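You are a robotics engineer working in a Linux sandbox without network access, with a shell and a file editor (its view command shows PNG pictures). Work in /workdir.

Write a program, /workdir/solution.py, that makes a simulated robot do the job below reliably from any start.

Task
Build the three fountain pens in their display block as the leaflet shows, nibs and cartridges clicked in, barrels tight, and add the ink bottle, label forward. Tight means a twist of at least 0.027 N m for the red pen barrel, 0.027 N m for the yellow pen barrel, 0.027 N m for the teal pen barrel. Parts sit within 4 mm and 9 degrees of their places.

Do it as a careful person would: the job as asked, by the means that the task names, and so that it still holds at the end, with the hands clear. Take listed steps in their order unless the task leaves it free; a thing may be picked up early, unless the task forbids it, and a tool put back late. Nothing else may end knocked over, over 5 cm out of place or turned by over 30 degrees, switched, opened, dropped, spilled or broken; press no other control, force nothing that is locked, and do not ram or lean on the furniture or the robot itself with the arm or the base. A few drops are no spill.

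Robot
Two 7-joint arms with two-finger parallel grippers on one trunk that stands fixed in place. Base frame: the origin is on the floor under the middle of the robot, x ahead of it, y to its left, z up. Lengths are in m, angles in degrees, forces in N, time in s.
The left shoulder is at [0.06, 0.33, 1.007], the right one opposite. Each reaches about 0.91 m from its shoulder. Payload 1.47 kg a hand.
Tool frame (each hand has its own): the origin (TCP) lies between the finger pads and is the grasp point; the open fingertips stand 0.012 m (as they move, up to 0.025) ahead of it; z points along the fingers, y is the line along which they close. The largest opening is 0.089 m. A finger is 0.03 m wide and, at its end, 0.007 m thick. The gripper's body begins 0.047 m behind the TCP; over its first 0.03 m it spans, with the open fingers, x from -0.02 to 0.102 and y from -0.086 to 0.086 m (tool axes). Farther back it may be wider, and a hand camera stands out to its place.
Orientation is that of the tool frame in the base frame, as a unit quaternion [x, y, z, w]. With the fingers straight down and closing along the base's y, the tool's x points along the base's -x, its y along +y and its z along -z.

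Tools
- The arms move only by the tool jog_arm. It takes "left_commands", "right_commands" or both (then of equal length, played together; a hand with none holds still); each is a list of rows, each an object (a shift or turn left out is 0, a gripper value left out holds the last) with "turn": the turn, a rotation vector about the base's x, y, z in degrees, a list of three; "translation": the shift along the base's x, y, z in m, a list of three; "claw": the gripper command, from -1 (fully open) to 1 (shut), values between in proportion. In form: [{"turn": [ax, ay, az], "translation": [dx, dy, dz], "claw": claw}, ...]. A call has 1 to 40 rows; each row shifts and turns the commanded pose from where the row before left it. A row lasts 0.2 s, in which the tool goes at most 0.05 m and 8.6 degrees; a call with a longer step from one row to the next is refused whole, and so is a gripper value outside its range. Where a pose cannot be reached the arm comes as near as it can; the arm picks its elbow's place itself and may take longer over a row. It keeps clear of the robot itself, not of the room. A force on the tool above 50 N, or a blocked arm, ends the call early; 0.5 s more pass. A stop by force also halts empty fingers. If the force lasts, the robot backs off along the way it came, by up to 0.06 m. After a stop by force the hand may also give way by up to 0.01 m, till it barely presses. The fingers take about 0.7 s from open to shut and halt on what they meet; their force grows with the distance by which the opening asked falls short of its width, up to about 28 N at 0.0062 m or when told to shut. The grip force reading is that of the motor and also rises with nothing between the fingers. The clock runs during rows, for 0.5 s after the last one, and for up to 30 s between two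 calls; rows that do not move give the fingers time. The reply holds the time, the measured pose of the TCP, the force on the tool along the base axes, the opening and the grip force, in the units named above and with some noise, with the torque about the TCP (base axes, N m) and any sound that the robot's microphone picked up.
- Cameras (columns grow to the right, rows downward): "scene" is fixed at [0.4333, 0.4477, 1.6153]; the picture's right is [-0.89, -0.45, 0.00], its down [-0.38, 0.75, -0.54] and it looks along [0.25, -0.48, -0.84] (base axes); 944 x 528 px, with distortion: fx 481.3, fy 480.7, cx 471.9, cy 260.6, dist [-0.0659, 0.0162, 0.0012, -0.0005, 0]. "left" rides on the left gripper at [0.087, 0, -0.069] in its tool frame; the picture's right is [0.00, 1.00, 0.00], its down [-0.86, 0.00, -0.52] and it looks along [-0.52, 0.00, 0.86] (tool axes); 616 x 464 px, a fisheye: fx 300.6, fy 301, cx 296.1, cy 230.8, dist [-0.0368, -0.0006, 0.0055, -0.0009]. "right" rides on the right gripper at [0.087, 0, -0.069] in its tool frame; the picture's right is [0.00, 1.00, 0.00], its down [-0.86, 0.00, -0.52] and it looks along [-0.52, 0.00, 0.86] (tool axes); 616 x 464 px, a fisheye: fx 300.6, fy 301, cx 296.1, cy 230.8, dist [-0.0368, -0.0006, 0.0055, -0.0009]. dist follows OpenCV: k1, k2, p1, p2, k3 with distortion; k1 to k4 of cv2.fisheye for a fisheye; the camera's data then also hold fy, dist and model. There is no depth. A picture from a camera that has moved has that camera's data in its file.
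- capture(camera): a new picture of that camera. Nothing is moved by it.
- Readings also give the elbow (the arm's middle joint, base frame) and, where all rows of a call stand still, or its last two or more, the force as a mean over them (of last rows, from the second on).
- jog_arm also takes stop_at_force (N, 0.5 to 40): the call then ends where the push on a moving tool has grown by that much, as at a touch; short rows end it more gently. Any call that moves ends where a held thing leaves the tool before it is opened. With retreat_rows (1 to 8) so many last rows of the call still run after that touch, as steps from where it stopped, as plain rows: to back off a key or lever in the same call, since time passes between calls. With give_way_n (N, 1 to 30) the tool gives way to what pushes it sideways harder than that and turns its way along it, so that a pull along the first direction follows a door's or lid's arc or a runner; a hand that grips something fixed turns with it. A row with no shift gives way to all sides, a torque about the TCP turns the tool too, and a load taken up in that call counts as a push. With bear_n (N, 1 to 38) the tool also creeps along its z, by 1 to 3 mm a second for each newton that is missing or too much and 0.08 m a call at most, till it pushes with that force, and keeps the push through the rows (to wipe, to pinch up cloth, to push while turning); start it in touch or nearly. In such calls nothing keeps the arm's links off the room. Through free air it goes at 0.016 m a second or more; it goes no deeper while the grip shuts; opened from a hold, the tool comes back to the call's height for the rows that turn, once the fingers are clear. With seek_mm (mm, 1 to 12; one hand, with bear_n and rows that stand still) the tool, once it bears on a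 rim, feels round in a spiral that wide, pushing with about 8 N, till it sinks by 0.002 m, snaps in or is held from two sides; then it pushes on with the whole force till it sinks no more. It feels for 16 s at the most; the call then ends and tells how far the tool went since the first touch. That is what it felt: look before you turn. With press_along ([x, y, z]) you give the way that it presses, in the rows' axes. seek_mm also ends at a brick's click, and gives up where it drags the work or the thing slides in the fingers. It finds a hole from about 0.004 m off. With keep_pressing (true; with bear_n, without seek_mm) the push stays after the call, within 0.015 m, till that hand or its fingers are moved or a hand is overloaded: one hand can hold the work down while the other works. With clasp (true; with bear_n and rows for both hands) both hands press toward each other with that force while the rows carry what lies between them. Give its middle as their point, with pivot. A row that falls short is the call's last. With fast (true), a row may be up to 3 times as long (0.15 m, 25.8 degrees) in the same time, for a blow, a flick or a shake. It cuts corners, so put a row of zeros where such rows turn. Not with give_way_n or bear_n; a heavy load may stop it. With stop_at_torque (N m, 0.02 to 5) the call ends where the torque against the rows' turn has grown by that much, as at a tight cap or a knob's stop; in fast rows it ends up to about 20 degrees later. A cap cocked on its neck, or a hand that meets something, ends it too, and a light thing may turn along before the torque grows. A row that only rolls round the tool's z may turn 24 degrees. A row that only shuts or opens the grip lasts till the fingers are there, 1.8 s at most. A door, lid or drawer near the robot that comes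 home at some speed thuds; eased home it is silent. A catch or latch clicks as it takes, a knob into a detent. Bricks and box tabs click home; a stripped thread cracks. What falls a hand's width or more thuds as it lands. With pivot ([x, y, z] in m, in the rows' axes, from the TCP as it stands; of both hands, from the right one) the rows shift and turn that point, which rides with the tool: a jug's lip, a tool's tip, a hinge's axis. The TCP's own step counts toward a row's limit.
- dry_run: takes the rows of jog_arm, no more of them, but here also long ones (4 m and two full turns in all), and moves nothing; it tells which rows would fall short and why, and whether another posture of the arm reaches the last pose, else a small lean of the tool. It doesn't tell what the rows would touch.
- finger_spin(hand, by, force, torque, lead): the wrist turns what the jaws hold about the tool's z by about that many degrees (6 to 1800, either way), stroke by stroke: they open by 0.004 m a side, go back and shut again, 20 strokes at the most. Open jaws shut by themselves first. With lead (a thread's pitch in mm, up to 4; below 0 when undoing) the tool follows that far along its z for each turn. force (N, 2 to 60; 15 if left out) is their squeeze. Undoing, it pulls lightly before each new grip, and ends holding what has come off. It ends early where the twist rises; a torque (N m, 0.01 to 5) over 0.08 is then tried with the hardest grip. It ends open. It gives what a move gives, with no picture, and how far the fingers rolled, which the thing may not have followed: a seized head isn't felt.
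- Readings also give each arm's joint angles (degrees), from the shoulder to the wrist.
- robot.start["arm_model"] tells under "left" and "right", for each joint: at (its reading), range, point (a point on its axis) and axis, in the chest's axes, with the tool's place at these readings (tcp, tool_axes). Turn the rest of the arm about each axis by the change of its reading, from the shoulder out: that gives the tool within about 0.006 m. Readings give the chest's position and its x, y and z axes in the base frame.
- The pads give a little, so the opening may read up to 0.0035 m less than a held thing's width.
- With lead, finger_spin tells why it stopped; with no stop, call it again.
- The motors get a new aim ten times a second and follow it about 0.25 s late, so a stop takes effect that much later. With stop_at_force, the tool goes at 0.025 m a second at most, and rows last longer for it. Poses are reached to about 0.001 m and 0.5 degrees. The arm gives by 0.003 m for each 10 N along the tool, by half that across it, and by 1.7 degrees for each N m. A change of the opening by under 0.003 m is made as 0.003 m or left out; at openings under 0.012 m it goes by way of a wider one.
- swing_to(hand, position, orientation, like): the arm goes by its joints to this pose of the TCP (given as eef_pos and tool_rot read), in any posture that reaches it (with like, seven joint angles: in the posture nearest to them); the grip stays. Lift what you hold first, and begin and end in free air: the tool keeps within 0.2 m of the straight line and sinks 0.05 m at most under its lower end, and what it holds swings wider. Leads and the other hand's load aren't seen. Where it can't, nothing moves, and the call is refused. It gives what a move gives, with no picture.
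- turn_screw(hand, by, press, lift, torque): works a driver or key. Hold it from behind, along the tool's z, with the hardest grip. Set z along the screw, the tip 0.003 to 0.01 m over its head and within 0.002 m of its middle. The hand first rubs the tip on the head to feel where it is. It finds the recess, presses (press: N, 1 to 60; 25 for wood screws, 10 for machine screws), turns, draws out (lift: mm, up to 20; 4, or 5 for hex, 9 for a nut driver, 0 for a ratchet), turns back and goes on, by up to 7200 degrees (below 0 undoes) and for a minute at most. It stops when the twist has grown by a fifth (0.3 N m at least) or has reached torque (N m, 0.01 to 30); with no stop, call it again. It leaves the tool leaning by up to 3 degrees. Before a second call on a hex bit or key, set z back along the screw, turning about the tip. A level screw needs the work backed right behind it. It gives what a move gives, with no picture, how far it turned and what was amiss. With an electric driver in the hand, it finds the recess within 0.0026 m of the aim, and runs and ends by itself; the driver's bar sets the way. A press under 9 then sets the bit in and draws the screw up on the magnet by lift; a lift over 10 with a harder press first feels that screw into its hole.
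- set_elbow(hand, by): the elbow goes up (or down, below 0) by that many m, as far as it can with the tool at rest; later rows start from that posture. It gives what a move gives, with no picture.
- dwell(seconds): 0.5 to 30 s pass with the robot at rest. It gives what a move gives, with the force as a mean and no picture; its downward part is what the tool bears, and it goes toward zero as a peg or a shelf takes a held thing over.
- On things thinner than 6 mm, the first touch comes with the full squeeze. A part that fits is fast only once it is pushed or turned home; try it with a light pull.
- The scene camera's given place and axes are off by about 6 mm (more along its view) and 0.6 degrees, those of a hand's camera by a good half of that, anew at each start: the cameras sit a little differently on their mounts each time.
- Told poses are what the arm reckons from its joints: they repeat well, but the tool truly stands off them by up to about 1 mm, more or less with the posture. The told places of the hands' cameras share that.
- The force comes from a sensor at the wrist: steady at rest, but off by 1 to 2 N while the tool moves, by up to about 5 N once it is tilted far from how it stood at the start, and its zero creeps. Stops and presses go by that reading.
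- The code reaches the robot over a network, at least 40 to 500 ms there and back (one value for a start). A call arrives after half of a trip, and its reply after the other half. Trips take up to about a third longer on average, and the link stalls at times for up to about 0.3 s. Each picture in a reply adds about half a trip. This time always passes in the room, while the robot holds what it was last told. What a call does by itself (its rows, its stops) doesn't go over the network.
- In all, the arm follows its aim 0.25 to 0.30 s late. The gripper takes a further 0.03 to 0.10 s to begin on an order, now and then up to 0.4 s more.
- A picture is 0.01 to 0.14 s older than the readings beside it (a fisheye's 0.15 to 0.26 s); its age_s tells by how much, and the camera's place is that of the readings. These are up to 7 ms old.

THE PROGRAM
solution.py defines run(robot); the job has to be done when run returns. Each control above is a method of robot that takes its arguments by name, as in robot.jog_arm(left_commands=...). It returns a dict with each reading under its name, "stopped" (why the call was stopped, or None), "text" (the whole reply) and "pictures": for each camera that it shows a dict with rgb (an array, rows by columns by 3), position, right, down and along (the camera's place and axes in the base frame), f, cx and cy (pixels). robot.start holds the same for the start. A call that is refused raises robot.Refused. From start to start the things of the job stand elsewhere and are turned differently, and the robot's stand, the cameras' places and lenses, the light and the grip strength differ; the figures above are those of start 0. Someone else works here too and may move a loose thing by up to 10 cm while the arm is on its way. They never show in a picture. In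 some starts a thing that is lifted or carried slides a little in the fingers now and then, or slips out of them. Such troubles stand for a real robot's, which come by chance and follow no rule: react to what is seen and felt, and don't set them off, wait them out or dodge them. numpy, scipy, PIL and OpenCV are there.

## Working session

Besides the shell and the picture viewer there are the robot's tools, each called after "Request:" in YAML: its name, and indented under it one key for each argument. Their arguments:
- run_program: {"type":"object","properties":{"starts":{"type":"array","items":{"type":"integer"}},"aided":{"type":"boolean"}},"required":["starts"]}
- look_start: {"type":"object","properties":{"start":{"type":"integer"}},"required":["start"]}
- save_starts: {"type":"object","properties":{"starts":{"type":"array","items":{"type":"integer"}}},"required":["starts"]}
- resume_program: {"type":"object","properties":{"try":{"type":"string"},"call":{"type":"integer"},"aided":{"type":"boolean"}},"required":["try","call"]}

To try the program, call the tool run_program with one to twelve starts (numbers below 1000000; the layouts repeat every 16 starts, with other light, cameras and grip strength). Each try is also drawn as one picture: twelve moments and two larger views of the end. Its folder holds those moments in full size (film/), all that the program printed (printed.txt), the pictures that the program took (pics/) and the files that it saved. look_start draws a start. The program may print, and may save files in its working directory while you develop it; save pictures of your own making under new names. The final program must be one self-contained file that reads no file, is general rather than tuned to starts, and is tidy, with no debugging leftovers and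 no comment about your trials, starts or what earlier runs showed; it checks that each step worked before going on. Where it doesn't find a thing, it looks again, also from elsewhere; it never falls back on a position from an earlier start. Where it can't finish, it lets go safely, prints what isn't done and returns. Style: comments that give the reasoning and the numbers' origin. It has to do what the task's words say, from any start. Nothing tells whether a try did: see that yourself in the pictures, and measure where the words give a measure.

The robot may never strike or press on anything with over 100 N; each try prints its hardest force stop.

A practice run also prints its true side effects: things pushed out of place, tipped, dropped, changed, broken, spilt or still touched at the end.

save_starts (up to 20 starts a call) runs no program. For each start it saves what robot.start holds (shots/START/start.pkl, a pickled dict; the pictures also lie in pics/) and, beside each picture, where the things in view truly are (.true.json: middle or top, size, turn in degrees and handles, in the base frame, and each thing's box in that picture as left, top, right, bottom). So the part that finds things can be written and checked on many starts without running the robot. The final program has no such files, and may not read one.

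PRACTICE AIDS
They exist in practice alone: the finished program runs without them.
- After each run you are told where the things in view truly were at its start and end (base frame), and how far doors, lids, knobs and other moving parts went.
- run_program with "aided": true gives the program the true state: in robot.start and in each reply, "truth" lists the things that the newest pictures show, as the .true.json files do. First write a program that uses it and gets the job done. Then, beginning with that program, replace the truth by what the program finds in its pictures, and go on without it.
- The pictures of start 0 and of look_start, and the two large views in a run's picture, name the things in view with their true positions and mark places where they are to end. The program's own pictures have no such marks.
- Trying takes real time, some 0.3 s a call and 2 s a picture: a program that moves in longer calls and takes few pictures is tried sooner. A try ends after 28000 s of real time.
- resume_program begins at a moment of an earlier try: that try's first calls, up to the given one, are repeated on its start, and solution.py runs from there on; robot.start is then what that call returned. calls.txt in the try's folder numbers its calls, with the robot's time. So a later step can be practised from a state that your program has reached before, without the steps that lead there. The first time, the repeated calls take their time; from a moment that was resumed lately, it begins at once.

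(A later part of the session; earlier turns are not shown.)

```bash
cd /workdir; cat src/d_job.py
```

```text
# ---------------------------------------------------------------- the job

Part = namedtuple("Part", [
    "name", "rack",
    "row", "deck", "foot",  # how far back in the rack it stands, the rack's height there, its foot's
    "length",
    "bands",  # from its foot up: to what length it has what radius and paint (None: the pen's colour)
    "coloured",  # from what height to what height in the rack, and at what radius, it shows that colour
    "pinch", "width",  # how far from its foot it is taken, and its width there
    "end",  # how far from its foot it is taken when it lies, to be stood up
    "fitting",  # in the pen, its foot's heights on the rim, just inside and on the seat; the play there
    "entry", "built",  # the top of what it goes into or over, and its own top once it is home
    "clear"])  # a height above all that stands on the table by then
CAP = Part("cap", SteppedRack, row=0.03, deck=0.76, foot=0.744, length=0.062,
           bands=((0.055, 0.0082, None), (0.062, 0.0082, "gold")),
           coloured=(0.775, 0.8, 0.008), pinch=0.046, width=0.0165, end=0.063,
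           fitting=(0.772, 0.769, 0.752, 0.0008), entry=0.772, built=0.812, clear=0.83)
NIB = Part("nib", SteppedRack, row=-0.033, deck=0.79, foot=0.764, length=0.043,
           bands=((0.013, 0.003, "black"), (0.025, 0.0055, "black"), (0.0315, 0.008, None),
                  (0.043, 0.0054, "gold")),
           coloured=(0.792, 0.796, 0.007), pinch=0.033, width=0.0108, end=0.038,
           fitting=(0.812, 0.796, 0.788, 0.001), entry=0.812, built=0.829, clear=0.845)
CARTRIDGE = Part("cartridge", FlatRack, row=-0.03, deck=0.76, foot=0.745, length=0.048,
                 bands=((0.037, 0.0036, None), (0.042, 0.0036, "white"), (0.048, 0.0036, None)),
                 coloured=(0.765, 0.785, 0.0036), pinch=0.028, width=0.0072, end=0.044,
                 fitting=(0.829, 0.8268, 0.8245, 0.001), entry=0.829, built=0.86, clear=0.875)
BARREL = Part("barrel", FlatRack, row=0.03, deck=0.76, foot=0.745, length=0.08,
              bands=((0.062, 0.008, None), (0.076, 0.0065, None), (0.08, 0.004, "gold")),
              coloured=(0.765, 0.82, 0.008), pinch=0.048, width=0.016, end=0.058,
              fitting=(0.829, 0.826, 0.822, 0.0005), entry=0.86, built=0.898, clear=0.915)
PARTS = (CAP, NIB, CARTRIDGE, BARREL)
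CLEAR = BARREL.clear
# Places (x, y toward the arm's own side, lean) from which a hand at its home's height sees,
# between them, all of the table that it can reach.
LOOKOUTS = [(0.555, 0.3, 20), (0.58, 0.12, 25), (0.58, 0.15, 10), (0.6, 0.15, 40), (0.6, 0.42, 25), (0.58, 0, 10)]


def socket_of(colour):
    return Block.sockets[colour], 0, Block.top


class Workplace:
    """The two arms, and what they know of the things on the table."""

    def __init__(self, robot):
        self.left, self.right = Arm(robot, "left"), Arm(robot, "right")
        self.arm = self.left  # the one at work; the other one waits at home
        self.owners = {SteppedRack: self.left, FlatRack: self.right}
        self.poses = {}  # where each thing was last seen
        self.slots = {}  # (part, colour): its spot on the rack
        self.added = set()  # those of them that are in the block
        self.lost = {}  # those that a failed step has left somewhere, and about where

    def take_arm(self, arm):
        """Each step begins with both arms at home."""
        self.arm.go_home()
        self.arm = arm
        return arm

    def nearer_arm(self, point):
        return self.left if point[1] > 0 else self.right

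    def locate(self, view, thing):
        """Update the thing's pose from this view; tells whether it shows there."""
        results = [search(view, thing)]
        if thing in self.poses and thing is not Bottle:  # the block's pocket has the bottle's outline
            results.append(fit([view], thing, self.poses[thing], (0.006, 0.003, 0.0015)))
        pose, support = max(results, key=lambda result: result[1])
        if support >= thing.least_support:
            if thing is Bottle and thing in self.poses:  # square: keep to the same face
                pose[2] += 90 * round((self.poses[thing][2] - pose[2]) / 90)
            self.poses[thing] = pose
        return support >= thing.least_support

    def find(self, arm, thing):
        self.take_arm(arm)
        for x, y, lean in LOOKOUTS:
            arm.over(np.array([x, y * arm.side, arm.home[2]]), stance(0, lean), exact=False)
            if self.locate(arm.look(), thing):
                return
        raise Unfinished(f"the {thing.name} is not to be seen")

    def sight(self, arm, thing, spot, angle, lean, height, clear):
        """Look at a spot on a thing from close by, at this angle to its facing, until the thing
        is where the look before had it: someone may move it. Returns the last view."""
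        for _ in range(6):
            before = placed(self.poses[thing], spot)
            arm.stand_off(before, self.poses[thing][2] + angle, lean, height, clear)
            view = arm.look()
            if not self.locate(view, thing):
                self.find(arm, thing)
            elif np.linalg.norm(placed(self.poses[thing], spot) - before) < 0.004:
                return view
        raise Unfinished(f"two looks at the {thing.name} do not agree")

    def survey(self, rack):
        """Find a rack and the block, calibrate the arm's camera, and tell the parts' colours."""
        arm = self.owners[rack]
        self.find(arm, rack)
        self.find(arm, Block)
        # The camera sits some millimetres off its told place. Only its true place makes views of
        # the block from different sides, heights and leans agree.
        angle, views = arm.bearing(self.poses[Block]) - self.poses[Block][2], []
        for right, aside, lean, height in ((0, 0, 25, 0.93), (-0.05, -35, 35, 0.86), (0, 0, 45, 0.86),
                                           (0.05, 35, 35, 0.86)):
            spot = placed(self.poses[Block], (right, 0, Block.top))
            arm.stand_off(spot, self.poses[Block][2] + angle + aside, lean, height, 0.86)
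            views.append(arm.look())
        self.poses[Block], support = fit(views, Block, self.poses[Block], calibrate=True)
        if support < 0.45:
            arm.mount[:] = 0
            raise Unfinished("the views of the block do not agree")
        self.read_colours(arm, rack)

    def read_colours(self, arm, rack):
        """Note which colour stands in which slot, looking at the rack's front row and over it."""
        for angle in (0, -20, 20):
            view = self.sight(arm, rack, (0, -0.03, rack.middle), angle, 40, 0.86, 0.86)
            slots = {}
            for part in (part for part in PARTS if part.rack is rack):
                spots = [(right, part.row, part.deck) for right in rack.slots]
                colours = name_colours(view, placed(self.poses[rack], spots), *part.coloured)
                slots.update({(part, colour): spot for colour, spot in zip(colours or (), spots)})
            if len(slots) == 6:
                self.slots.update(slots)
                return
        raise Unfinished("the parts' colours cannot be told apart")

    def stand_in(self, arm, part, thing, hole, angle, lean, ahead=0.0):
        """Stand the held part in a hole of a rack or the block, and let it fall in. ahead is how far
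        in front of the corner it hangs."""
        deck = hole[2]
        with suppress(Unfinished):
            self.sight(arm, thing, hole, angle, min(lean, 40), 0.85, part.clear)
        azimuth = self.poses[thing][2] + angle
        aim = placed(self.poses[thing], hole) - ahead * heading(azimuth)
        arm.over(at(aim, deck + 0.008 + arm.hold), stance(azimuth, lean), part.clear)
        if not peck(arm, aim, deck, deck - 0.006, deck - min(0.015, arm.hold - 0.002), play=0.001, tries=40):
            arm.feel(deck - 0.002)  # then at least let go of it standing
        arm.release(arm.gap + 0.006)


class Grip:
    """A way to pinch a part that has got away, with this foot and axis, from this azimuth and lean."""

    def __init__(self, part, foot, axis, azimuth, lean):
        self.azimuth, self.lean, self.lies = azimuth, lean, abs(axis[2]) < 0.7
        radius = max(radius for _, radius, _ in part.bands)
        # The fingers turn a part that lies askew their way as they close, but need room for it.
        self.skew = abs(axis @ heading(azimuth + 90))
        self.gap = 2 * radius + 0.011 + 0.045 * self.skew
        # Leaning back, the hand reaches down with its pads' other corner, and near the part's top,
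        # to leave the foot free. Beside a part that lies, that corner goes down to the ground.
        place = part.end if lean < 0 else part.pinch
        offset = -(radius - 0.001) * self.lies * UP - stance(azimuth, lean).apply([0.03 * (lean < 0), 0, 0])
        self.point = foot + place * axis + offset
        # The leans at which the part would be upright and level, and where its foot hangs when upright.
        rise = np.degrees(np.arctan2(axis[2], axis @ heading(azimuth)))
        self.upright, self.level = lean + 90 - rise, lean + 90 - (rise + 90) % 180
        self.top_first = abs(rise) < 90
        along, _, across = stance(azimuth, rise).inv().apply(offset)
        self.hold, self.ahead = place + along, -across
        # Under 30 degrees the gripper is on the part's top, over 70 the wrist is on the table.
        self.stands_up = 29 < self.upright < 70 and self.hold > 0.01 and self.skew < 0.25

    def take(self, arm):
        arm.release(self.gap)
        arm.over(self.point + 0.035 * UP, stance(self.azimuth, self.lean))
        if arm.feel(self.point[2] - 0.005 * self.lies):
            if arm.foot > self.point[2] + 0.004:
                raise Unfinished("the fingers met something on the way down")
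            # The fingertips come forward as they shut, by 0.013 m from wide open.
            arm.move(arm.rows(arm.aim + (0.001 + 0.013 * (self.gap / OPENING) ** 2) * UP))
        arm.play(claw(0))
        if not 0.004 < arm.gap < 0.022:
            raise Unfinished("it was not between the fingers")
        arm.hold = max(self.hold, 0.001)


class Recovery:
    """Brings a part that has got away back into its slot. A cap goes straight to its socket instead:
    it has to be turned to the notch, and only the block is heavy enough for that.

    A part that lies can be stood up only from a grip that leans back over its top, and that is in
    reach only near the robot. So it is mostly laid down there first, the right way round."""

    def __init__(self, work, part, colour):
        self.work, self.part, self.colour = work, part, colour
        self.owner, self.slot = work.owners[part.rack], work.slots[part, colour]

    def run(self):
        """Tells whether the part is in its pen; else it is in its slot."""
        work, part = self.work, self.part
        for arm, thing in ((work.left, SteppedRack), (work.right, FlatRack), (work.right, Block), (work.right, Bottle)):
            work.find(arm, thing)
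        for _ in range(6):
            foot, axis = self.find()
            top = foot + part.length * axis
            # Not yet fastened, it rests up to 0.005 m too high, and a cap on its clip 0.0135 m.
            if axis[2] > 0.95 and self.is_over(top, Block, socket_of(self.colour)):
                if top[2] < part.built + (0.017 if part is CAP else 0.009):
                    return True
            if axis[2] > 0.95 and self.is_over(top, part.rack, self.slot) and foot[2] < part.foot + 0.004:
                return False
            work.take_arm(work.arm)
            arm, grip = self.choose_grip(foot, axis)
            grip.take(work.take_arm(arm))
            with arm.carrying():
                arm.move(arm.rows(arm.aim + 0.03 * UP, step=0.012))
                arm.go_home()
                if arm.gap < 0.004:
                    raise Unfinished("it slipped from the fingers")
                if arm is self.owner and grip.stands_up:
                    self.stand_up(arm, grip)
                else:
                    self.lay_down(arm, grip)
            work.lost[part, self.colour] = arm.point
        raise Unfinished("it does not stay where it is put")

    def is_over(self, point, thing, hole):
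        return np.linalg.norm((point - placed(self.work.poses[thing], hole))[:2]) < 0.007

    def relief(self):
        """The table with all else that stands on it."""
        poses, posts = self.work.poses, []
        for (part, colour), slot in self.work.slots.items():
            if (part, colour) in self.work.added:
                posts.append(at(placed(poses[Block], socket_of(colour)), part.built))
            elif (part, colour) != (self.part, self.colour):
                posts.append(at(placed(poses[part.rack], slot), part.foot + part.length))
        return Relief(poses, posts)

    def find(self):
        """The part's foot and axis, from four views that have it in their middle. It is looked for
        where it was lost, then over the rest of the table."""
        work, part = self.work, self.part
        for target in [work.lost[part, self.colour], *product((0.62, 0.8), (0, 0.3, -0.3))]:
            for _ in range(3):
                arm, views = work.take_arm(work.nearer_arm(target)), []
                spot = np.clip(at(target, 0.76), (0.58, -0.42, 0), (0.88, 0.42, 1))  # for the arm's sake
                for aside, lean in ((-45, 45), (0, 45), (45, 45), (0, 20)):
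                    arm.stand_off(spot, arm.bearing(spot) + aside, lean, part.clear + 0.01, 0)
                    views.append(arm.look())
                for thing in (Block, SteppedRack if arm is work.left else FlatRack):
                    work.locate(views[1], thing)
                foot, axis, score = find_stray(views, self.relief(), part.bands, self.colour)
                if score < 0.25:
                    break
                before, target = at(target, 0), at(foot + part.length / 2 * axis, 0)
                if np.linalg.norm(target - before) < 0.06:
                    work.lost[part, self.colour] = target
                    return foot, axis
        raise Unfinished("it is not to be seen")

    def choose_grip(self, foot, axis):
        """The best arm and grip: one that stands the part up, else one that can lay it down elsewhere."""
        relief, ways = self.relief(), []
        for arm, aside, lean in product(self.work.owners.values(), range(-120, 121, 5), range(-25, 61, 5)):
            grip = Grip(self.part, foot, axis, arm.bearing(foot) + aside, lean)
            direct = arm is self.owner and grip.stands_up
            if grip.skew < 0.6 and (grip.lies or lean >= 30) and (direct or -30 <= grip.level <= 60):
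                ways.append((1000 * (not direct) + 250 * grip.skew + abs(aside) / 2 + abs(lean - 35), arm, grip))
        for _, arm, grip in sorted(ways, key=lambda way: way[0]):
            if arm.fits(relief, grip.point, grip.azimuth, grip.lean, grip.gap):
                return arm, grip
        raise Unfinished("there is no room for the fingers where it lies")

    def stand_up(self, arm, grip):
        thing, hole = (Block, socket_of(self.colour)) if self.part is CAP else (self.part.rack, self.slot)
        relief, pose = self.relief(), self.work.poses[thing]
        point = placed(pose, hole) + (grip.hold - 0.008) * UP
        azimuths = arm.bearing(point) + np.array(sorted(range(-60, 61, 15), key=abs))
        azimuth = next((a for a in azimuths if arm.fits(relief, point, a, grip.upright, arm.gap)), azimuths[0])
        self.work.stand_in(arm, self.part, thing, hole, azimuth - pose[2], grip.upright, grip.ahead)

    def lay_down(self, arm, grip):
        """Lay the held part on a free spot, turned so that its own arm can stand it up from there."""
        part, owner, relief = self.part, self.owner, self.relief()
        spots = sorted(product(np.arange(0.57, 0.7, 0.02), np.arange(-0.5, 0.51, 0.025)),
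                       key=lambda spot: np.hypot(spot[0] - 0.59, spot[1] - 0.3 * owner.side))
        room = np.mgrid[-0.025:0.026:0.01, -0.06:0.041:0.01, 0:1].reshape(3, -1).T
        for spot, turn in product(spots, (-90, 90, -60, 60, -110, 110, -30, 30)):
            direction = owner.bearing(spot) + turn  # from its foot to its top
            aside = (direction + 180 * grip.top_first - arm.bearing(spot)) % 360 - 180
            around = placed((*spot, direction), room)
            if abs(aside) > 120 or relief.under(around).max() > TABLE or around[:, 0].min() < 0.53:
                continue
            foot = at(spot, TABLE + part.width / 2) - part.pinch * heading(direction)
            then = Grip(part, foot, heading(direction), direction, -25)
            point = at(spot, TABLE + 0.002 + 0.03 * max(0, -np.sin(np.radians(grip.level))))
            azimuth = arm.bearing(spot) + aside
            # With room to spare, since it may roll a little.
            if (owner.fits(relief, then.point + 0.015 * heading(owner.bearing(spot)), direction, -25, 0.045)
                    and arm.fits(relief, point, azimuth, grip.level, 0.04)):
                arm.over(point + 0.025 * UP, stance(azimuth, grip.level))
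                arm.feel(point[2] - 0.005 - arm.hold, force=2)
                arm.release(arm.gap + 0.008)
                return
        raise Unfinished("there is no free spot to lay it down")


class Job(Workplace):
    """The steps of the leaflet."""

    def attempt(self, what, step, *arguments):
        """Try a step up to four times, each from a new look; tells whether it was done."""
        for _ in range(4):
            try:
                step(*arguments)
                return True
            except (Unfinished, self.arm.robot.Refused) as trouble:
                print(f"{what}: {trouble}")
                self.arm.aim_here()
                self.arm.release(np.clip(self.arm.gap + 0.008, 0.03, OPENING))
                self.arm.go_home()
        return False

    def plan_grip(self, arm, part, slot, socket):
        """The least lean within reach, and the hand's angles to the rack's and the block's facing.
        From 30 degrees on the gripper passes over the part that it holds. Caps and nibs stand in the
        rack turned as they go into the block, so for them both angles are the same."""
        rack, block = self.poses[part.rack], self.poses[Block]
        source = at(placed(rack, slot), part.foot + part.pinch)
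        target = at(placed(block, socket), part.entry + part.pinch)
        for lean in range(30, 61):
            for aside in sorted(range(-24, 25, 3), key=abs):
                place = arm.bearing(target) + aside - block[2]
                pick = place if part.rack is SteppedRack else arm.bearing(source) - rack[2]
                if (arm.reaches(source, rack[2] + pick, lean)
                        and all(arm.reaches(target + dz * UP, block[2] + place, lean) for dz in (0.008, -0.032))):
                    return pick, place, lean
        raise Unfinished("out of reach")

    def add_part(self, part, colour):
        """Bring a part to where it rests in its pen. A nib or cartridge stays in hand, to be clicked."""
        try:
            if (part, colour) not in self.lost or not Recovery(self, part, colour).run():
                self.fetch(part, colour)
        except Unfinished:
            if self.arm.hold or (part, colour) not in self.lost:
                self.lost[part, colour] = self.arm.point
            raise
        self.added.add((part, colour))

    def fetch(self, part, colour):
        arm, slot = self.take_arm(self.owners[part.rack]), self.slots[part, colour]
        pick, place, lean = self.plan_grip(arm, part, slot, socket_of(colour))
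        arm.release(0.03)  # narrow enough to pass between neighbours 0.06 m apart
        self.sight(arm, part.rack, slot, pick, lean, 0.85, part.clear)
        pose = self.poses[part.rack]
        take(arm, at(placed(pose, slot), part.foot), stance(pose[2] + pick, lean), part.pinch, part.length, part.width)
        try:
            arm.move(arm.rows(arm.aim + 0.03 * UP, step=0.012))
            self.insert(arm, part, colour, place, lean)
        except Unfinished:
            if arm.gap > 0.004:  # its slot also stands it upright again
                arm.aim_here()
                self.stand_in(arm, part, part.rack, slot, pick, lean)
            raise
        if part in (CAP, BARREL):
            arm.release(0.023)  # a cap that has caught on its way down falls home when it is let go

    def insert(self, arm, part, colour, angle, lean):
        hover = part.entry + 0.008 + arm.hold
        view = self.sight(arm, Block, socket_of(colour), angle, lean, max(hover, 0.85), part.clear)
        if abs(arm.gap - part.width) > 0.003:
            raise Unfinished("it slipped from the fingers")
        azimuth, aim = self.poses[Block][2] + angle, placed(self.poses[Block], socket_of(colour))
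        if part is BARREL:
            aim = aim - self.barrel_offset(arm, view, colour, azimuth)
        arm.over(at(aim, hover), stance(azimuth, lean))
        if not peck(arm, aim, *part.fitting):
            raise Unfinished("it does not go in")

    @staticmethod
    def barrel_offset(arm, view, colour, azimuth):
        """Where the held barrel's foot is from the corner; it has only 0.5 mm of play on the nib."""
        rim = Arc(arm.foot, 0.008, PEN_TINTS[colour], range(15, 166, 10))
        whole = View(view.lens, arm.gap, arm.mount, masked=False)
        foot, support = fit([whole], rim, at(arm.point, azimuth), (0.004, 0.002, 0.0015))
        # With much lean the barrel's top hides its foot from the camera.
        return at(foot - arm.point, 0) if support > 0.5 else np.zeros(3)

    def face_pen(self, colour, height, clear):
        """Look at a pen's socket with the nearer arm, which can swing the wider strokes about it. Returns
        that arm, the pen's axis at this height, and the strokes' azimuth, half width and lean."""
        axis = at(placed(self.poses[Block], socket_of(colour)), height)
        arm = self.take_arm(self.nearer_arm(axis))
        azimuth = arm.bearing(axis)
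        lean, half = next(((lean, half) for lean in (45, 52, 60) for half in range(48, 23, -4)
                           if arm.reaches(axis, azimuth + half, lean)), (60, 20))
        arm.release(0.028)
        self.sight(arm, Block, socket_of(colour), azimuth - self.poses[Block][2], 35, clear + 0.005, clear)
        return arm, at(placed(self.poses[Block], socket_of(colour)), height), azimuth, half, lean

    def seat(self, part, colour):
        """Feel whether a cap is down. Unless it is turned to within 6 degrees of its socket's notch,
        its clip rests on the block, 0.0135 m higher; then it is turned under a push till it drops in."""
        arm, top, azimuth, half, lean = self.face_pen(colour, part.built, part.clear + 0.01)
        for _ in range(2 + 480 // (2 * half)):
            arm.over(top + 0.022 * UP, stance(azimuth, lean))
            arm.play(claw(0.006))
            if not arm.feel(top[2] - 0.005):
                raise Unfinished("it is not in its socket")
            if arm.foot < top[2] + 0.003:
                return
            arm.move(arm.rows(top + 0.022 * UP) + claw(0.034) + arm.rows(arm.aim, stance(azimuth + half, lean)))
            if arm.feel(top[2], force=4):
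                raise Unfinished("the fingers met something on the way down")
            # A light squeeze (11 N) lets the pads slip once the clip is caught.
            arm.play(claw(part.width - 0.0025) + arm.rows(top - 0.003 * UP)
                     + arm.rows(arm.aim, stance(azimuth - half, lean)) + 2 * PAUSE)
            arm.release(0.028)
        raise Unfinished("its clip does not drop into the notch")

    def click_in(self, part, colour):
        """Click a nib or cartridge home; one that is no longer held rests 0.004 m above that."""
        if not self.arm.hold:
            arm, foot, azimuth, _, lean = self.face_pen(colour, part.built + 0.004 - part.length, part.clear)
            take(arm, foot, stance(azimuth, lean), part.pinch, part.length, part.width)
        if not click(self.arm):
            raise Unfinished("it does not click")
        self.arm.release(0.03)

    def tighten(self, part, colour):
        """Screw a barrel down, held 0.037 m under its top."""
        arm, axis, azimuth, half, lean = self.face_pen(colour, 0.866, part.clear)
        arm.over(at(axis, part.clear), stance(azimuth, lean))
        if arm.feel(axis[2], force=4):
            raise Unfinished("the fingers met something on the way down")
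        tight = screw_down(arm, axis, azimuth, half, lean)
        arm.move(arm.rows(at(axis, arm.aim[2]), stance(azimuth, lean)))
        if not tight:
            raise Unfinished("it does not get tight")

    def face_label(self, arm):
        """Turn the bottle's pose to the labelled face, of those that the hand can reach."""
        bearing, found = arm.bearing(self.poses[Bottle]), self.poses[Bottle][2]
        for facing in sorted(found + np.array([-90, 0, 90]), key=lambda a: abs(a - bearing))[:2]:
            self.poses[Bottle][2] = facing
            view = self.sight(arm, Bottle, (0, 0, Bottle.middle), 0, 35, 0.86, CLEAR)
            if shows_label(view, self.poses[Bottle], TABLE):
                return
        raise Unfinished("its label is on no side that the hand can reach")

    def add_bottle(self):
        arm, lean, pocket = self.take_arm(self.right), 35, (Block.pocket, 0, Block.top)
        arm.release(0.06)
        self.find(arm, Bottle)
        if np.linalg.norm((placed(self.poses[Block], pocket) - self.poses[Bottle])[:2]) < 0.02:
            return  # it has slipped into its pocket; the last look tells whether it stands right
        self.face_label(arm)
        # Pinched 8 mm short of its middle, which keeps the gripper's links short of the teal pen.
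        pose, short = self.poses[Bottle], 0.008
        take(arm, placed(pose, (0, -short, TABLE)), stance(pose[2], lean), 0.026, 0.064, 0.0347)
        with arm.carrying():
            # Glass is carried only just above the block. But so near the body the wrist may have
            # wound up and not get there; at home it unwinds.
            low, block = Block.top + 0.013, self.poses[Block]
            way = [placed(block, (Block.pocket, back, z + arm.hold))
                   for back, z in ((-0.08, low), (0, low), (0, Block.floor))]
            if not arm.could_follow((at(arm.aim, way[0][2]), None), *((point, stance(block[2], lean)) for point in way)):
                arm.go_home()
            self.sight(arm, Block, pocket, 0, lean, low + arm.hold, low)
            if arm.gap < 0.03:
                raise Unfinished("it slipped from the fingers")
            aim = placed(self.poses[Block], (Block.pocket, -short, Block.top + 0.006 + arm.hold))
            arm.over(aim, stance(self.poses[Block][2], lean))
            if not peck(arm, aim, Block.top, 0.758, Block.floor, play=0.0008):
                raise Unfinished("it does not go into its pocket")
        arm.release(0.043)  # no wider: the teal pen stands 0.055 m from the bottle's middle
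        arm.move(arm.rows(at(arm.aim, 0.82), step=0.02))

    def inspect(self):
        """A last look: the pens stand in the leaflet's order, and the bottle's label is in front."""
        view = self.sight(self.right, Block, (0, 0, Block.top), 0, 50, 0.92, CLEAR)
        pose = self.poses[Block]
        feet = placed(pose, [socket_of(colour) for colour in Block.sockets])
        if name_colours(view, feet, 0.83, 0.89, 0.008) != tuple(Block.sockets):
            raise Unfinished("the three barrels do not show in their places")
        if not shows_label(view, at(placed(pose, (Block.pocket, 0, 0)), pose[2]), Block.floor):
            raise Unfinished("the bottle's label does not show in its place")


def run(robot):
    job, undone = Job(robot), []
    for arm in (job.left, job.right):
        arm.swing_home()
    surveyed = {rack: job.attempt(rack.name, job.survey, rack) for rack in (SteppedRack, FlatRack)}
    fasten = {CAP: job.seat, NIB: job.click_in, CARTRIDGE: job.click_in, BARREL: job.tighten}
    pens = list(Block.sockets)  # those that are right so far; nothing is built on a failed step
    for part in PARTS:
        # Each arm begins at the far socket, so that it never works across a part that it has set.
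        for colour in list(Block.sockets)[::-1 if part.rack is SteppedRack else 1]:
            what = f"{colour} {part.name}"
            if not (colour in pens and surveyed[part.rack] and job.attempt(what, job.add_part, part, colour)
                    and job.attempt(what, fasten[part], part, colour)):
                pens = [pen for pen in pens if pen != colour]
                undone.append(what)
    if not (Block in job.poses and job.attempt(Bottle.name, job.add_bottle)):
        undone.append(Bottle.name)
    if not undone and not job.attempt("last look", job.inspect):
        undone.append("the last look did not confirm the work")
    job.arm.go_home()
    print("Not done: " + ", ".join(undone) if undone else "Done.")
```

```bash
cd /workdir; cat src/b_vision.py src/b2_stray.py
```

```text
# ---------------------------------------------------------------- seeing

# Weights on the logarithms of red, green and blue. Only differences between neighbouring
# spots are ever used, so exposure and colour cast cancel.
LIGHTER = np.array([1, 1, 1]) / 3
REDDER = np.array([1, -1, 0])
YELLOWER = np.array([0, 1, -1])
PEN_TINTS = {"red": REDDER / 0.6, "yellow": YELLOWER / 0.5, "teal": -REDDER / 0.5}


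class View:
    """A hand camera's picture, with the gripper and the fisheye's black rim blanked out."""

    def __init__(self, picture, gap, mount, masked=True):
        self.lens, self.mount = picture, mount
        self.told_axes = np.array([picture[k] for k in ("right", "down", "along")])
        self.rgb = cv2.GaussianBlur(picture["rgb"].astype(np.float32), (0, 0), 0.7) + 2
        row, column = np.indices(self.rgb.shape[:2])
        x, y = (column - picture["cx"]) / picture["f"], (row - picture["cy"]) / picture["fy"]
        # The fingertips show from 0.06 rad below the axis on, their links spread from there.
        gripper = (y > 0.06) & (abs(x) < 0.1 + 3.4 * gap + 2 * (y - 0.06) ** 2) | (y > 0.53)
        self.rgb[masked & gripper | (np.hypot(x, y) > 1.0)] = np.nan

    def position(self, mount=None):
        mount = self.mount if mount is None else mount
        return self.lens["position"] + mount[:3] @ self.told_axes

    def pixels(self, points, mount=None):
        """Project base frame points; mount is the camera's shift and turn from its told place."""
        mount = self.mount if mount is None else mount
        axes = Rotation.from_rotvec(mount[3:]).as_matrix() @ self.told_axes
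        ray = (np.asarray(points) - self.position(mount)) @ axes.T
        aside = np.hypot(ray[..., 0], ray[..., 1]) + 1e-12
        angle = np.arctan2(aside, ray[..., 2])
        radius = angle * np.polyval([*self.lens["dist"][3::-1], 1], angle ** 2)
        return (ray[..., :2] * (radius / aside)[..., None] * [self.lens["f"], self.lens["fy"]]
                + [self.lens["cx"], self.lens["cy"]])

    def colours(self, pixels):
        """The colours at these pixels; NaN where the picture shows nothing of use."""
        return cv2.remap(self.rgb, np.atleast_3d(pixels).astype(np.float32),
                         None, cv2.INTER_LINEAR, borderValue=(np.nan,) * 3)


def edge(start, end, contrast, spacing=0.004):
    """Samples of a straight edge that has its inside on the left: rows of (place, direction,
    contrast), the contrast scaled so that inside less outside is about 1."""
    start, end = np.array(start, float), np.array(end, float)
    length = np.linalg.norm(end - start)
    count = max(2, int(length / spacing))
    return [[start + (end - start) * (k + 0.5) / count, (end - start) / length, contrast] for k in range(count)]


def rectangle(left, right, front, back, heights, contrast, spacing=0.004):
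    """The four edges (front, right, back, left) of a level rectangle, each at its own height."""
    corners = [(left, front), (right, front), (right, back), (left, back)]
    return [sample for k, z in enumerate(np.broadcast_to(heights, 4))
            for sample in edge((*corners[k], z), (*corners[(k + 1) % 4], z), contrast, spacing)]


def circle(centre, radius, contrast, angles=range(0, 360, 30)):
    return [[centre + radius * heading(a), heading(a + 90), contrast] for a in angles]


def silhouette(eye, length, width, top):
    """The heights of a box's outline: a side that the eye sees ends at the table, not at the top."""
    seen = [eye[1] < -width / 2, eye[0] > length / 2, eye[1] > width / 2, eye[0] < -length / 2]
    return np.where(seen, TABLE, top)


class Block:
    name, size, middle, tint = "display block", (0.25, 0.08), 0.756, REDDER / 0.2
    area, least_tint, least_support = (0.5, 0.96, -0.3, 0.3), 0.2, 0.25
    sockets = {"red": -0.09, "yellow": -0.03, "teal": 0.03}
    pocket, top, floor = 0.085, 0.772, 0.750
    tops = [(0.04, top)]  # how far back it is how high

    @classmethod
    def outline(cls, eye):
        samples = rectangle(-0.125, 0.125, -0.04, 0.04, silhouette(eye, *cls.size, cls.top), cls.tint)
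        hole = -LIGHTER / 0.7
        return samples + rectangle(cls.pocket - 0.0185, cls.pocket + 0.0185, -0.0185, 0.0185, cls.top, hole)


class FlatRack:
    name, size, middle, tint = "rack of barrels and cartridges", (0.18, 0.11), 0.76, YELLOWER / 0.12
    area, least_tint, least_support = (0.48, 0.92, -0.55, 0.0), 0.1, 0.3
    slots, tops = (-0.06, 0.0, 0.06), [(0.055, 0.76)]
    rim = (LIGHTER + 2 * YELLOWER + REDDER) / 0.5

    @classmethod
    def outline(cls, eye):
        return rectangle(-0.09, 0.09, -0.055, 0.055, 0.76, cls.rim)


class SteppedRack(FlatRack):
    name, middle = "rack of caps and nibs", 0.77
    area = (0.48, 0.92, 0.0, 0.55)
    step = -0.011
    tops = [(step, 0.79), (0.055, 0.76)]

    @classmethod
    def outline(cls, eye):
        return (rectangle(-0.09, 0.09, -0.055, cls.step, 0.79, cls.rim)
                + edge((0.09, 0.01, 0.76), (0.09, 0.055, 0.76), cls.rim)
                + edge((0.09, 0.055, 0.76), (-0.09, 0.055, 0.76), cls.rim)
                + edge((-0.09, 0.055, 0.76), (-0.09, 0.01, 0.76), cls.rim))


class Bottle:
    name, size, middle, tint = "ink bottle", (0.035, 0.035), 0.77, -(YELLOWER + REDDER) / 0.65
    area, least_tint, least_support = (0.49, 0.85, -0.45, 0.15), 0.45, 0.45
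    tops = [(0.0175, 0.801)]

    @classmethod
    def outline(cls, eye):
        return rectangle(-0.0172, 0.0172, -0.0172, 0.0172, 0.782, (cls.tint * 0.65 - LIGHTER) / 1.2, 0.002)


class Arc:
    """A stretch of a round part's rim, to find the part's axis by."""

    def __init__(self, z, radius, contrast, angles):
        self.samples = circle(z * UP, radius, contrast, angles)

    def outline(self, eye):
        return self.samples


def find_edges(view, thing, pose, reach):
    """For each sample of the outline, the best edge of the expected contrast within reach (m)
    across it: the sample's place on the thing, the edge's pixel, its normal and its weight."""
    axes = placed((0, 0, pose[2]), np.eye(3))
    eye = axes @ (view.position() - at(pose, 0))
    places, directions, contrasts = np.array(thing.outline(eye)).transpose(1, 0, 2)
    pixels = view.pixels(placed(pose, places))
    along = view.pixels(placed(pose, places + 0.001 * directions)) - pixels
    inward = along[:, ::-1] * [1, -1] / np.linalg.norm(along, axis=1)[:, None]
    span = np.ceil(reach * view.lens["f"] / np.linalg.norm(eye - places.mean(0))) + 1
    offsets = np.arange(-span - 1, span + 1.1, 0.5)
    across = pixels[:, None] + offsets[:, None] * inward[:, None]
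    # Three parallel profiles are averaged against grain and the wood's texture.
    sideways = inward[:, None, ::-1] * [1, -1]
    profile = np.mean([view.colours(across + k * sideways) for k in (-1.5, 0, 1.5)], 0)
    seen = np.isfinite(profile).all((1, 2))
    profile = profile[seen]
    rise = ((profile[:, 4:] - profile[:, :-4]) / profile.mean(1, keepdims=True) * contrasts[seen, None]).sum(2)
    best = rise[:, 1:-1].argmax(1) + 1
    before, peak, after = (rise[np.arange(len(rise)), best + k] for k in (-1, 0, 1))
    is_peak = (peak >= before) & (peak >= after)
    shift = offsets[best + 2] + 0.25 * (before - after) / np.minimum(before + after - 2 * peak, -1e-6) * is_peak
    weight = np.clip(peak / 0.4, 0, 1) * is_peak
    return places[seen], pixels[seen] + shift[:, None] * inward[seen], inward[seen], weight, len(places)


def fit(views, thing, pose, reaches=(0.012, 0.006, 0.003, 0.0015), calibrate=False):
    """Draw the thing's outline onto the edges in the views; with calibrate, correct their
    camera's mount as well. Returns the pose and the share of the outline that lies on an edge."""
    scale = np.array([0.001, 0.001, 1] + [0.001] * 3 + [np.radians(0.1)] * 3)
    state = np.r_[pose, views[0].mount] / scale
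    # Pull toward the first guess, in pixels per unit. The mount is off by some 2 mm and 0.2
    # degrees an axis; the pose is only kept from running along what a picture leaves open.
    guess, pull = np.r_[state[:3], np.zeros(6)], np.array([0.2] * 3 + [1.0] * 6)
    free = 9 if calibrate else 3

    def misses(values):
        values = values * scale
        return np.concatenate([((view.pixels(placed(values, places), values[3:]) - pixels) * normals).sum(1)
                               for view, (places, pixels, normals, *_) in zip(views, found)])

    for reach in reaches:
        found = [find_edges(view, thing, state[:3] * scale[:3], reach) for view in views]
        strength = np.concatenate([edges[3] for edges in found])
        if strength.sum() < 4:
            return pose, 0
        for outlier in (1000, 500, 300, 300):  # Gauss-Newton steps, ever harder on stray edges
            miss = misses(state)
            weight = strength / np.hypot(1, miss / (outlier * reach))
            slopes = np.array([misses(state + 0.1 * step) - miss for step in np.eye(9)[:free]]).T / 0.1
            state[:free] -= np.linalg.lstsq(np.r_[weight[:, None] * slopes, np.diag(pull[:free])],
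                                            np.r_[weight * miss, (pull * (state - guess))[:free]], rcond=None)[0]
        views[0].mount[:] = state[3:] * scale[3:]
    return state[:3] * scale[:3], ((abs(misses(state)) < 1) & (strength > 0.4)).sum() / sum(edges[4] for edges in found)


def search(view, thing, cell=0.004):
    """Look all over an area (x from, to, y from, to) for a patch of the thing's size and tint,
    and fit its outline to the likeliest ones. Returns the best pose and its support."""
    x, y = np.meshgrid(np.arange(*thing.area[:2], cell), np.arange(*thing.area[2:], cell), indexing="ij")
    tint = np.log(view.colours(view.pixels(np.stack([x, y, 0 * x + thing.middle], -1)))) @ thing.tint
    seen = np.isfinite(tint).astype(float)
    tint = np.nan_to_num(np.clip(tint - np.nanmedian(tint), 0, 1))

    def mean(mask):
        total, count = (cv2.filter2D(a, -1, mask / mask.sum(), borderType=cv2.BORDER_CONSTANT) for a in (tint, seen))
        return np.where(count > 0.25, total / np.maximum(count, 0.25), np.nan)

    offsets = np.stack(np.meshgrid(*[np.arange(-0.16, 0.161, cell)] * 2, indexing="ij"), -1)
    facings, scores = np.arange(-60, 61, 5), []
    for facing in facings:
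        along = abs(offsets @ heading(facing - 90)[:2]) - thing.size[0] / 2
        across = abs(offsets @ heading(facing)[:2]) - thing.size[1] / 2
        outside = np.maximum(along, across)
        scores.append(mean(outside < 0) - mean((outside > 0.004) & (outside < 0.02)))
    scores = np.nan_to_num(scores)
    best = (None, 0)
    for _ in range(4):
        k, i, j = np.unravel_index(scores.argmax(), scores.shape)
        if scores[k, i, j] < thing.least_tint:
            break
        pose, support = fit([view], thing, np.array([x[i, j], y[i, j], facings[k]]))
        best = max(best, (pose, support), key=lambda result: result[1])
        scores[max(k - 2, 0):k + 3, np.hypot(x - x[i, j], y - y[i, j]) < 0.02] = 0
    return best


def name_colours(view, feet, bottom, top, radius):
    """The colours of three upright parts, one of each, from their near sides between the heights
    bottom and top; None if the best order does not stand out (it leads by 1 when lit well)."""
    seen = []
    for foot in feet:
        x, y, _ = view.position() - foot
        side = radius * heading(np.degrees(np.arctan2(y, x)) + np.linspace(-50, 50, 7))
        spots = np.linspace(at(foot, bottom), at(foot, top), 8)[:, None] + side
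        seen.append(np.log(view.colours(view.pixels(spots))).mean((0, 1)))
    scores = {order: sum(PEN_TINTS[name] @ colour for name, colour in zip(order, seen))
              for order in permutations(PEN_TINTS)}
    best, second = sorted(scores, key=scores.get, reverse=True)[:2]
    return best if scores[best] - scores[second] > 0.4 else None


def shows_label(view, pose, foot):
    """Whether the bottle's front has the white label on its upper half. Bare glass mirrors the
    table and may be as light, but is even; under a label it is darker by 0.4 in blue."""
    spots = [[(right, -0.0175, foot + z) for right in np.linspace(-0.01, 0.01, 9)] for z in (0.03, 0.008)]
    upper, lower = np.log(view.colours(view.pixels(placed(pose, spots)))[..., 2]).mean(1)
    return upper - lower > 0.2


# ---------------------------------------------------------------- seeing a part that has got away

# The paints against the table, as (lighter, redder, yellower). Lightness goes with the light and
# with glints, so it counts for less than the tints.
PAINTS = {"red": (-0.35, 0.4, -0.17), "yellow": (0, 0.08, 0.3), "teal": (-0.25, -0.45, -0.15),
          "gold": (-0.4, 0.1, 0.2), "white": (0.3, -0.1, -0.13), "black": (-0.7, -0.15, -0.2), None: (0, 0, 0)}
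PAINT_AXES, PAINT_WEIGHTS = np.array([LIGHTER, REDDER, YELLOWER]).T, np.array([0.35, 1, 1])


class Relief:
    """How high the things on the table stand, on a grid."""
    cell, origin = 0.002, np.array([0.2, -0.8])

    def __init__(self, poses, posts):
        """poses are the things' that have boxes, posts the tops of the upright parts."""
        grid = self.origin + self.cell * np.indices((450, 800)).transpose(1, 2, 0)
        # The leaflet and the furniture beside the table are not looked at; they count as walls.
        self.heights = np.where((grid[..., 0] > 0.93) | (abs(grid[..., 1]) > 0.6), 2.0, TABLE)
        for thing, pose in poses.items():
            right, back = ((grid - pose[:2]) @ heading(pose[2] + turn)[:2] for turn in (-90, 0))
            for behind, top in thing.tops:
                inside = (abs(right) < thing.size[0] / 2) & (back > -thing.size[1] / 2) & (back < behind)
                self.heights[inside] = np.maximum(self.heights[inside], top)
        for post in posts:
            inside = np.linalg.norm(grid - post[:2], axis=2) < 0.01
            self.heights[inside] = np.maximum(self.heights[inside], post[2])

    def under(self, points):
        cells = np.clip((points[..., :2] - self.origin) / self.cell + 0.5, 0, np.subtract(self.heights.shape, 1))
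        return self.heights[cells[..., 0].astype(int), cells[..., 1].astype(int)]


def match(seen, expected):
    """How much of the expected difference of paints is seen, less what is seen besides: up to 1."""
    share = (seen * expected).sum(-1) / (expected ** 2).sum(-1)
    besides = np.linalg.norm(seen - share[..., None] * expected, axis=-1) / np.linalg.norm(expected, axis=-1)
    return np.tanh(1.5 * np.maximum(share - 0.4 * besides, -0.2))


def likeness(views, relief, bands, colour, feet, axes, slack):
    """For rows of feet and axes, how well a part that lies so agrees with the views; 1 at best.
    To within slack, it must stand out from what is on both sides of it, and its bands from each other."""
    samples, start = [], 0
    for end, radius, paint in bands:
        inset, count = min(slack, (end - start) / 2), 2 + int((end - start) / 0.012)
        samples += [(z, radius, paint or colour) for z in np.linspace(start + inset, end - inset, count)]
        start = end
    heights, radii, names = zip(*samples)
    radii = np.array(radii)[:, None]
    paints = np.array([PAINTS[name] for name in (None, *names, None)]) * PAINT_WEIGHTS
    steps = np.diff(paints, axis=0)
    changes = steps.any(1)
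    centres = feet[:, None] + np.array([-slack, *heights, start + slack])[:, None] * axes[:, None]
    middles = centres[:, 1:-1]
    above = middles[..., 2] - relief.under(middles)
    in_hole = (above < 0) & (axes[:, 2:] > 0.95) & (feet[:, 2:] > TABLE)
    across, along = [], []
    for view in views:
        def paint_at(points):
            return np.log(view.colours(view.pixels(points))) @ PAINT_AXES * PAINT_WEIGHTS

        ray = feet - view.position()
        side = unit(np.cross(ray, axes))[:, None]
        near = np.cross(side, axes[:, None])
        inner = np.maximum(radii - slack, 0)
        surface = np.where(in_hole[..., None], np.nan, middles + near * np.sqrt(radii ** 2 - inner ** 2))
        across.append(np.minimum(*(match(paint_at(surface + inner * way) - paint_at(surface + (radii + slack) * way),
                                         paints[1:-1]) for way in (side, -side))))
        # Past the end that points at the camera, the view is free only beyond the far rim.
        away = np.sign((ray * axes).sum(1))[:, None, None]
        line = paint_at(centres + near * np.concatenate([-away * radii[0], radii + 0 * away, away * radii[-1]], 1))
        line[:, 1:-1][in_hole] = np.nan
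        along.append(match(np.diff(line, axis=1)[:, changes], steps[changes]))
    # A part in a hole shows only half of itself. Any other one rests on something.
    shares = [np.nansum(scores, (0, 2)) / np.maximum(np.isfinite(scores).sum((0, 2)), 0.6 * np.size(scores) / len(feet))
              for scores in (across, along)]
    gap = (above - radii[:, 0] * np.hypot(axes[:, :1], axes[:, 1:2]) - slack * abs(axes[:, 2:])).min(1)
    return 0.6 * shares[0] + 0.4 * shares[1] - 30 * np.maximum(abs(gap) - slack, 0) * ~in_hole.any(1)


def coloured_spots(views, relief, colour, count=5):
    """The places over the table, outside the known things, at which all views show most of a small
    patch of this colour."""
    grid = np.mgrid[0.5:0.92:0.004, -0.6:0.6:0.004, TABLE + 0.005:0.87:0.006].reshape(3, -1).T
    grid = grid[grid[:, 2] > relief.under(grid)]
    votes = np.zeros(len(grid))
    for view in views:
        tint = np.nan_to_num(np.log(view.rgb) @ PEN_TINTS[colour], nan=-9)
        patches = cv2.morphologyEx(tint, cv2.MORPH_TOPHAT, np.ones((35, 35))) * np.isfinite(view.rgb[..., 0])
        column, row = view.pixels(grid).round().astype(int).T
        votes += np.clip(patches[np.clip(row, 0, len(tint) - 1), np.clip(column, 0, tint.shape[1] - 1)], 0, 1) ** 0.5
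    for _ in range(count):
        spot = grid[votes.argmax()]
        votes[np.linalg.norm(grid - spot, axis=1) < 0.03] = 0
        yield spot


def find_stray(views, relief, bands, colour):
    """The foot and the axis (from foot to top) of a part that may lie any way, and its likeness.
    Random poses through each coloured spot are drawn, then ever nearer ones round the best."""
    random, length, results = np.random.default_rng(0), bands[-1][0], []
    for spot in coloured_spots(views, relief, colour):
        # Most parts come to rest level or upright.
        axes = unit(random.normal(size=(3000, 3)) * np.repeat([[1, 1, 0.05], [1, 1, 1], [0.03, 0.03, 1]], 1000, 0))
        middles = spot + random.uniform(-0.4, 0.4, (3000, 1)) * length * axes + random.normal(0, 0.003, (3000, 3))
        for spread in 0.003 * 0.8 ** np.arange(10):
            scores = likeness(views, relief, bands, colour, middles - length / 2 * axes, axes, 0.0012 + spread)
            best = np.repeat(scores.argsort()[:-31:-1], 20)
            result = (middles[best[0]] - length / 2 * axes[best[0]], axes[best[0]], scores[best[0]])
            middles = middles[best] + random.normal(0, spread, (600, 3))
            axes = unit(axes[best] + random.normal(0, 2 * spread / length, (600, 3)))
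            axes[::5] *= -1  # the ends look much alike
        results.append(result)
    return max(results, key=lambda result: result[2])
```

```bash
cd /workdir; cat mk.sh dev/instrument.py dev/x2.py dev/ed.py dev/data.py dev/vt.py; ls dev; ls runs/040_start0 | head -30
```

```text
#!/bin/sh
cd /workdir; cat src/a_head.py src/b_vision.py src/b2_stray.py src/c_motion.py src/d_job.py > final.py
if [ "$1" = dev ]; then cat final.py dev/instrument.py $2 > solution.py; else cp final.py solution.py; fi
python3 -c "import ast;ast.parse(open('/workdir/solution.py').read())"


# ================= development logging only
import pickle, sys, traceback
np.set_printoptions(precision=4,suppress=True,linewidth=200)
SHOW=14;LOG=[];TR={};NOTES=[];STEP=['']
def note(*a): s=' '.join(map(str,a));NOTES.append(s);print('NOTE',s)
def _learn(r):
    for x in r.get('truth',[]):
        n=x['name'] if x['name']!='pen parts rack' else 'rackL' if x['size'][2]>0.04 else 'rackR'
        TR[n]=x
class Spy:
    def __init__(s,rb): s.rb=rb;s.start=rb.start;s.Refused=rb.Refused;_learn(rb.start)
    def __getattr__(s,n):
        def f(**k):
            try: r=getattr(s.rb,n)(**k)
            except s.rb.Refused as e: note('REFUSED',n,e);raise
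            _learn(r);s.last=r
            return r
        return f
def _caller():
    return '/'.join(f.name for f in traceback.extract_stack()[:-2] if f.name not in('run','_run','_run_code','_run_module_as_main','_attempt','over','move','attempt','<module>','w','play','_play','<dictcomp>'))[-40:]
_p=Arm.play
def _play(s,rows,**k):
    r=_p(s,rows,**k);h=s.hand
    extra=[l[:200] for l in r['text'].split('\n') if not l.startswith(('left_','right_','clock','chest','left joints','right joints','stops so far')) and 'changed by as much' not in l]
    print(_caller(),h[0],r['clock'],'p',s.point,'foot %.4f'%s.foot,'e',((s.point-s.aim)*1000).round(1),'F',r[h+'_contact_force'],'M',r[h+'_ft_torque'],'g',s.gap,r[h+'_grasp_force'],'q',s.joints.round().astype(int),'STOP' if r['stopped'] else '',extra or '')
    return r
Arm.play=_play
_l=Arm.look
def _look(s):
    v=_l(s);LOG.append(dict(label=_caller(),step=STEP[0],hand=s.hand,p=s.point,R=s.rotation.as_quat(),gap=s.gap,hold=s.hold,mount=s.mount.copy(),truth=dict(TR)));return v
Arm.look=_look
_loc=Workplace.locate
NAMES={Block:'pen display block',SteppedRack:'rackL',FlatRack:'rackR',Bottle:'square ink bottle'}
def _locate(s,view,thing):
    ok=_loc(s,view,thing);t=TR.get(NAMES[thing]);p=s.poses.get(thing)
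    LOG[-1].update(thing=thing.__name__,pose=None if p is None else p.copy(),ok=ok)
    print('  LOC',len(LOG)-1,thing.__name__,ok,p,'err',((p-[*t['centre'][:2],t['yaw']+90])*[1000,1000,1]).round(1) if t and p is not None else '')
    return ok
Workplace.locate=_locate
def _wrap(name,show):
    f=globals()[name]
    def w(*a,**k):
        r=f(*a,**k);show(a,k,r);return r
    globals()[name]=w
_wrap('fit',lambda a,k,r:print('  FIT',getattr(a[1],'__name__','arc'),r[0],round(r[1],2),a[0][0].mount*1000) if k or isinstance(a[1],Arc) else None)
_wrap('search',lambda a,k,r:print('  SEARCH',a[1].__name__,r[0],round(r[1],2)))
_wrap('name_colours',lambda a,k,r:print('  COL',r))
_wrap('shows_label',lambda a,k,r:print('  LABEL',r))
TN={'cap':'pen cap','nib':'nib unit','cartridge':'ink cartridge','barrel':'pen barrel'}
FINDS=[];REC=[None]
_rr=Recovery.run
def _rrun(s):
    REC[0]=s;r=_rr(s);note('RECOVERED',s.colour,s.part.name,'in pen' if r else 'in slot');return r
Recovery.run=_rrun
def _shown(a,k,r):
    s=REC[0];f,ax,sc=r;t=TR.get(s.colour+' '+TN[s.part.name]);m=f+ax*s.part.length/2
    LOG[-1]['stray']=dict(part=s.part.name,colour=s.colour,poses={k.__name__:v.copy() for k,v in s.work.poses.items()},added=[(p.name,c) for p,c in s.work.added],slots={(p.name,c):v for (p,c),v in s.work.slots.items()},result=r)
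    note('  saw',s.colour[0],s.part.name,'%.2f'%sc,m.round(3),'az %d tilt %d'%(np.degrees(np.arctan2(ax[1],ax[0])),np.degrees(np.arccos(ax[2]))),*(('err',((m-t['centre'])*1000).round(),'T',t['yaw'],t['tilt']) if t else ()))
_wrap('find_stray',_shown)
_cg=Recovery.choose_grip
def _choose(s,f,ax):
    arm,g=_cg(s,f,ax);note('  grip',arm.hand[0],'aside %d lean %d skew %.2f up %d hold %.3f'%(g.azimuth-arm.bearing(f),g.lean,g.skew,g.upright,g.hold),g.stands_up);return arm,g
Recovery.choose_grip=_choose
_at=Job.attempt
def _attempt(s,what,step,*a):
    STEP[0]=what+' '+step.__name__;print('=====',STEP[0]);ok=_at(s,what,step,*a)
    if not ok: note('FAILED',what)
    return ok
Job.attempt=_attempt
_ui=Unfinished.__init__
def _u(s,*a): note('UNFINISHED',STEP[0],*a);Exception.__init__(s,*a)
Unfinished.__init__=_u
_run=run
def run(robot):
    out=sys.stdout;sys.stdout=open('log.txt','w')
    try: _run(Spy(robot))
    except Exception: note('EXC',traceback.format_exc())
    sys.stdout.close();sys.stdout=out
    pickle.dump(LOG,open('log.pkl','wb'))
    print('\n'.join(n[:300] for n in NOTES[:SHOW]),open('log.txt').read().split('\n')[-2][:100])


# ---- injected drops, to practise the recovery
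import zlib
DROP_P=0.4;SHOW=0
RNG=[None];PLAN={}
_p2=Arm.play
def _play2(s,rows,**k):
    c=_caller();st=STEP[0]
    if s.hold and s.gap>0.004 and st.endswith('add_part') and 'fetch' in ''.join(f.name for f in traceback.extract_stack()):
        if st not in PLAN: PLAN[st]=RNG[0].choice(['lift','carry','hover','peck'],p=[.1,.5,.25,.15]) if RNG[0].random()<DROP_P else None
        kind='carry' if c.endswith('stand_off') else 'hover' if c.endswith('insert') else 'peck' if c.endswith(('peck','feel')) else 'lift' if c.endswith('fetch') else ''
        if kind==PLAN[st]:
            PLAN[st]=None;n=RNG[0].integers(1 if kind=='lift' else 0,len(rows)) if not c.endswith('feel') else 0
            if c.endswith('feel'): rows=[{}]
            rows=[dict(r) for r in rows[:n+2]];rows[n].update(claw(max(0.013,s.gap+0.005))[0])
            _p2(s,rows);r=_p2(s,claw(0));s.aim_here();r['stopped']='the held thing left the tool'
            note('DROP',st[:-9],kind,s.point.round(3));return r
    return _p2(s,rows,**k)
Arm.play=_play2
_run0=_run
def _run(robot):
    RNG[0]=np.random.default_rng(zlib.crc32(robot.start['pictures']['left']['rgb'].tobytes()))
    _run0(robot)
def sub(f,a,b):
    s=open(f).read();assert s.count(a)==1,(f,a,s.count(a));open(f,'w').write(s.replace(a,b))
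def between(f,a,b,new):
    s=open(f).read();i=s.index(a);j=s.index(b,i) if b else len(s);open(f,'w').write(s[:i]+new+s[j:])
A,B,C,D=('/workdir/src/%s.py'%n for n in('a_head','b_vision','c_motion','d_job'));I='/workdir/dev/instrument.py'
import numpy as np, pickle, glob, os, sys
sys.path.insert(0,'/workdir/dev')
import cam
def looks(run):
    L=pickle.load(open(run+'/log.pkl','rb'))
    f=sorted(x[:-4] for x in glob.glob(run+'/pics/*.png') if not os.path.basename(x).startswith('000') and 'scene' not in x)
    assert len(f)==len(L),(run,len(f),len(L))
    for l,p in zip(L,f): l['path']=p
    return L
RUNS=sorted(glob.glob('/workdir/runs/022_*')+glob.glob('/workdir/runs/023_*'))
def find(run,label,k=0): return [l for l in looks(run) if l['label']==label][k]
import sys;sys.path.insert(0,'/workdir/dev')
from data import *
exec(open('/workdir/src/a_head.py').read()+open('/workdir/src/b_vision.py').read())
np.set_printoptions(precision=2,suppress=True,linewidth=170)
def view(l,mount=None): return View(cam.load(l['path']),l['gap'],np.zeros(6) if mount is None else mount)
def tp(t): return np.array([*t['centre'][:2],t['yaw']+90])
def err(p,t): return (p-tp(t))*[1000,1000,1]
def draw(v,thing,pose,S=2):
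    im=cv2.resize(v.lens['rgb'],None,fx=S,fy=S,interpolation=cv2.INTER_CUBIC)
    pl,px,n,w,_=find_edges(v,thing,pose,0.0015)
    for a,b,k in zip(v.pixels(placed(pose,pl)),px,w):
        cv2.circle(im,tuple(((a+0.5)*S-0.5).round().astype(int)),1,(0,255,0) if k>0.4 else (0,0,255),-1)
        if k>0.4: im[int(round((b[1]+0.5)*S-0.5)),int(round((b[0]+0.5)*S-0.5))]=(255,0,255)
    return im
aided1.py
cam.py
data.py
ed.py
endst.py
exp1.py
exp2.py
exp3.py
exp4.py
exp5.py
exp6.py
feet.py
gather.py
gather2.py
head.py
ik.py
instrument.py
kin.py
lib.py
mont.py
snap.py
stats.py
t1.py
t10.py
t11.py
t12.py
t13.py
t14.py
t2.py
t3.py
t4.py
t5.py
t6.py
t7.py
t8.py
t9.py
tw.py
vt.py
x1.py
x2.py
calls.txt
film
film.png
log.pkl
log.txt
pics
printed.txt
solution.py
```

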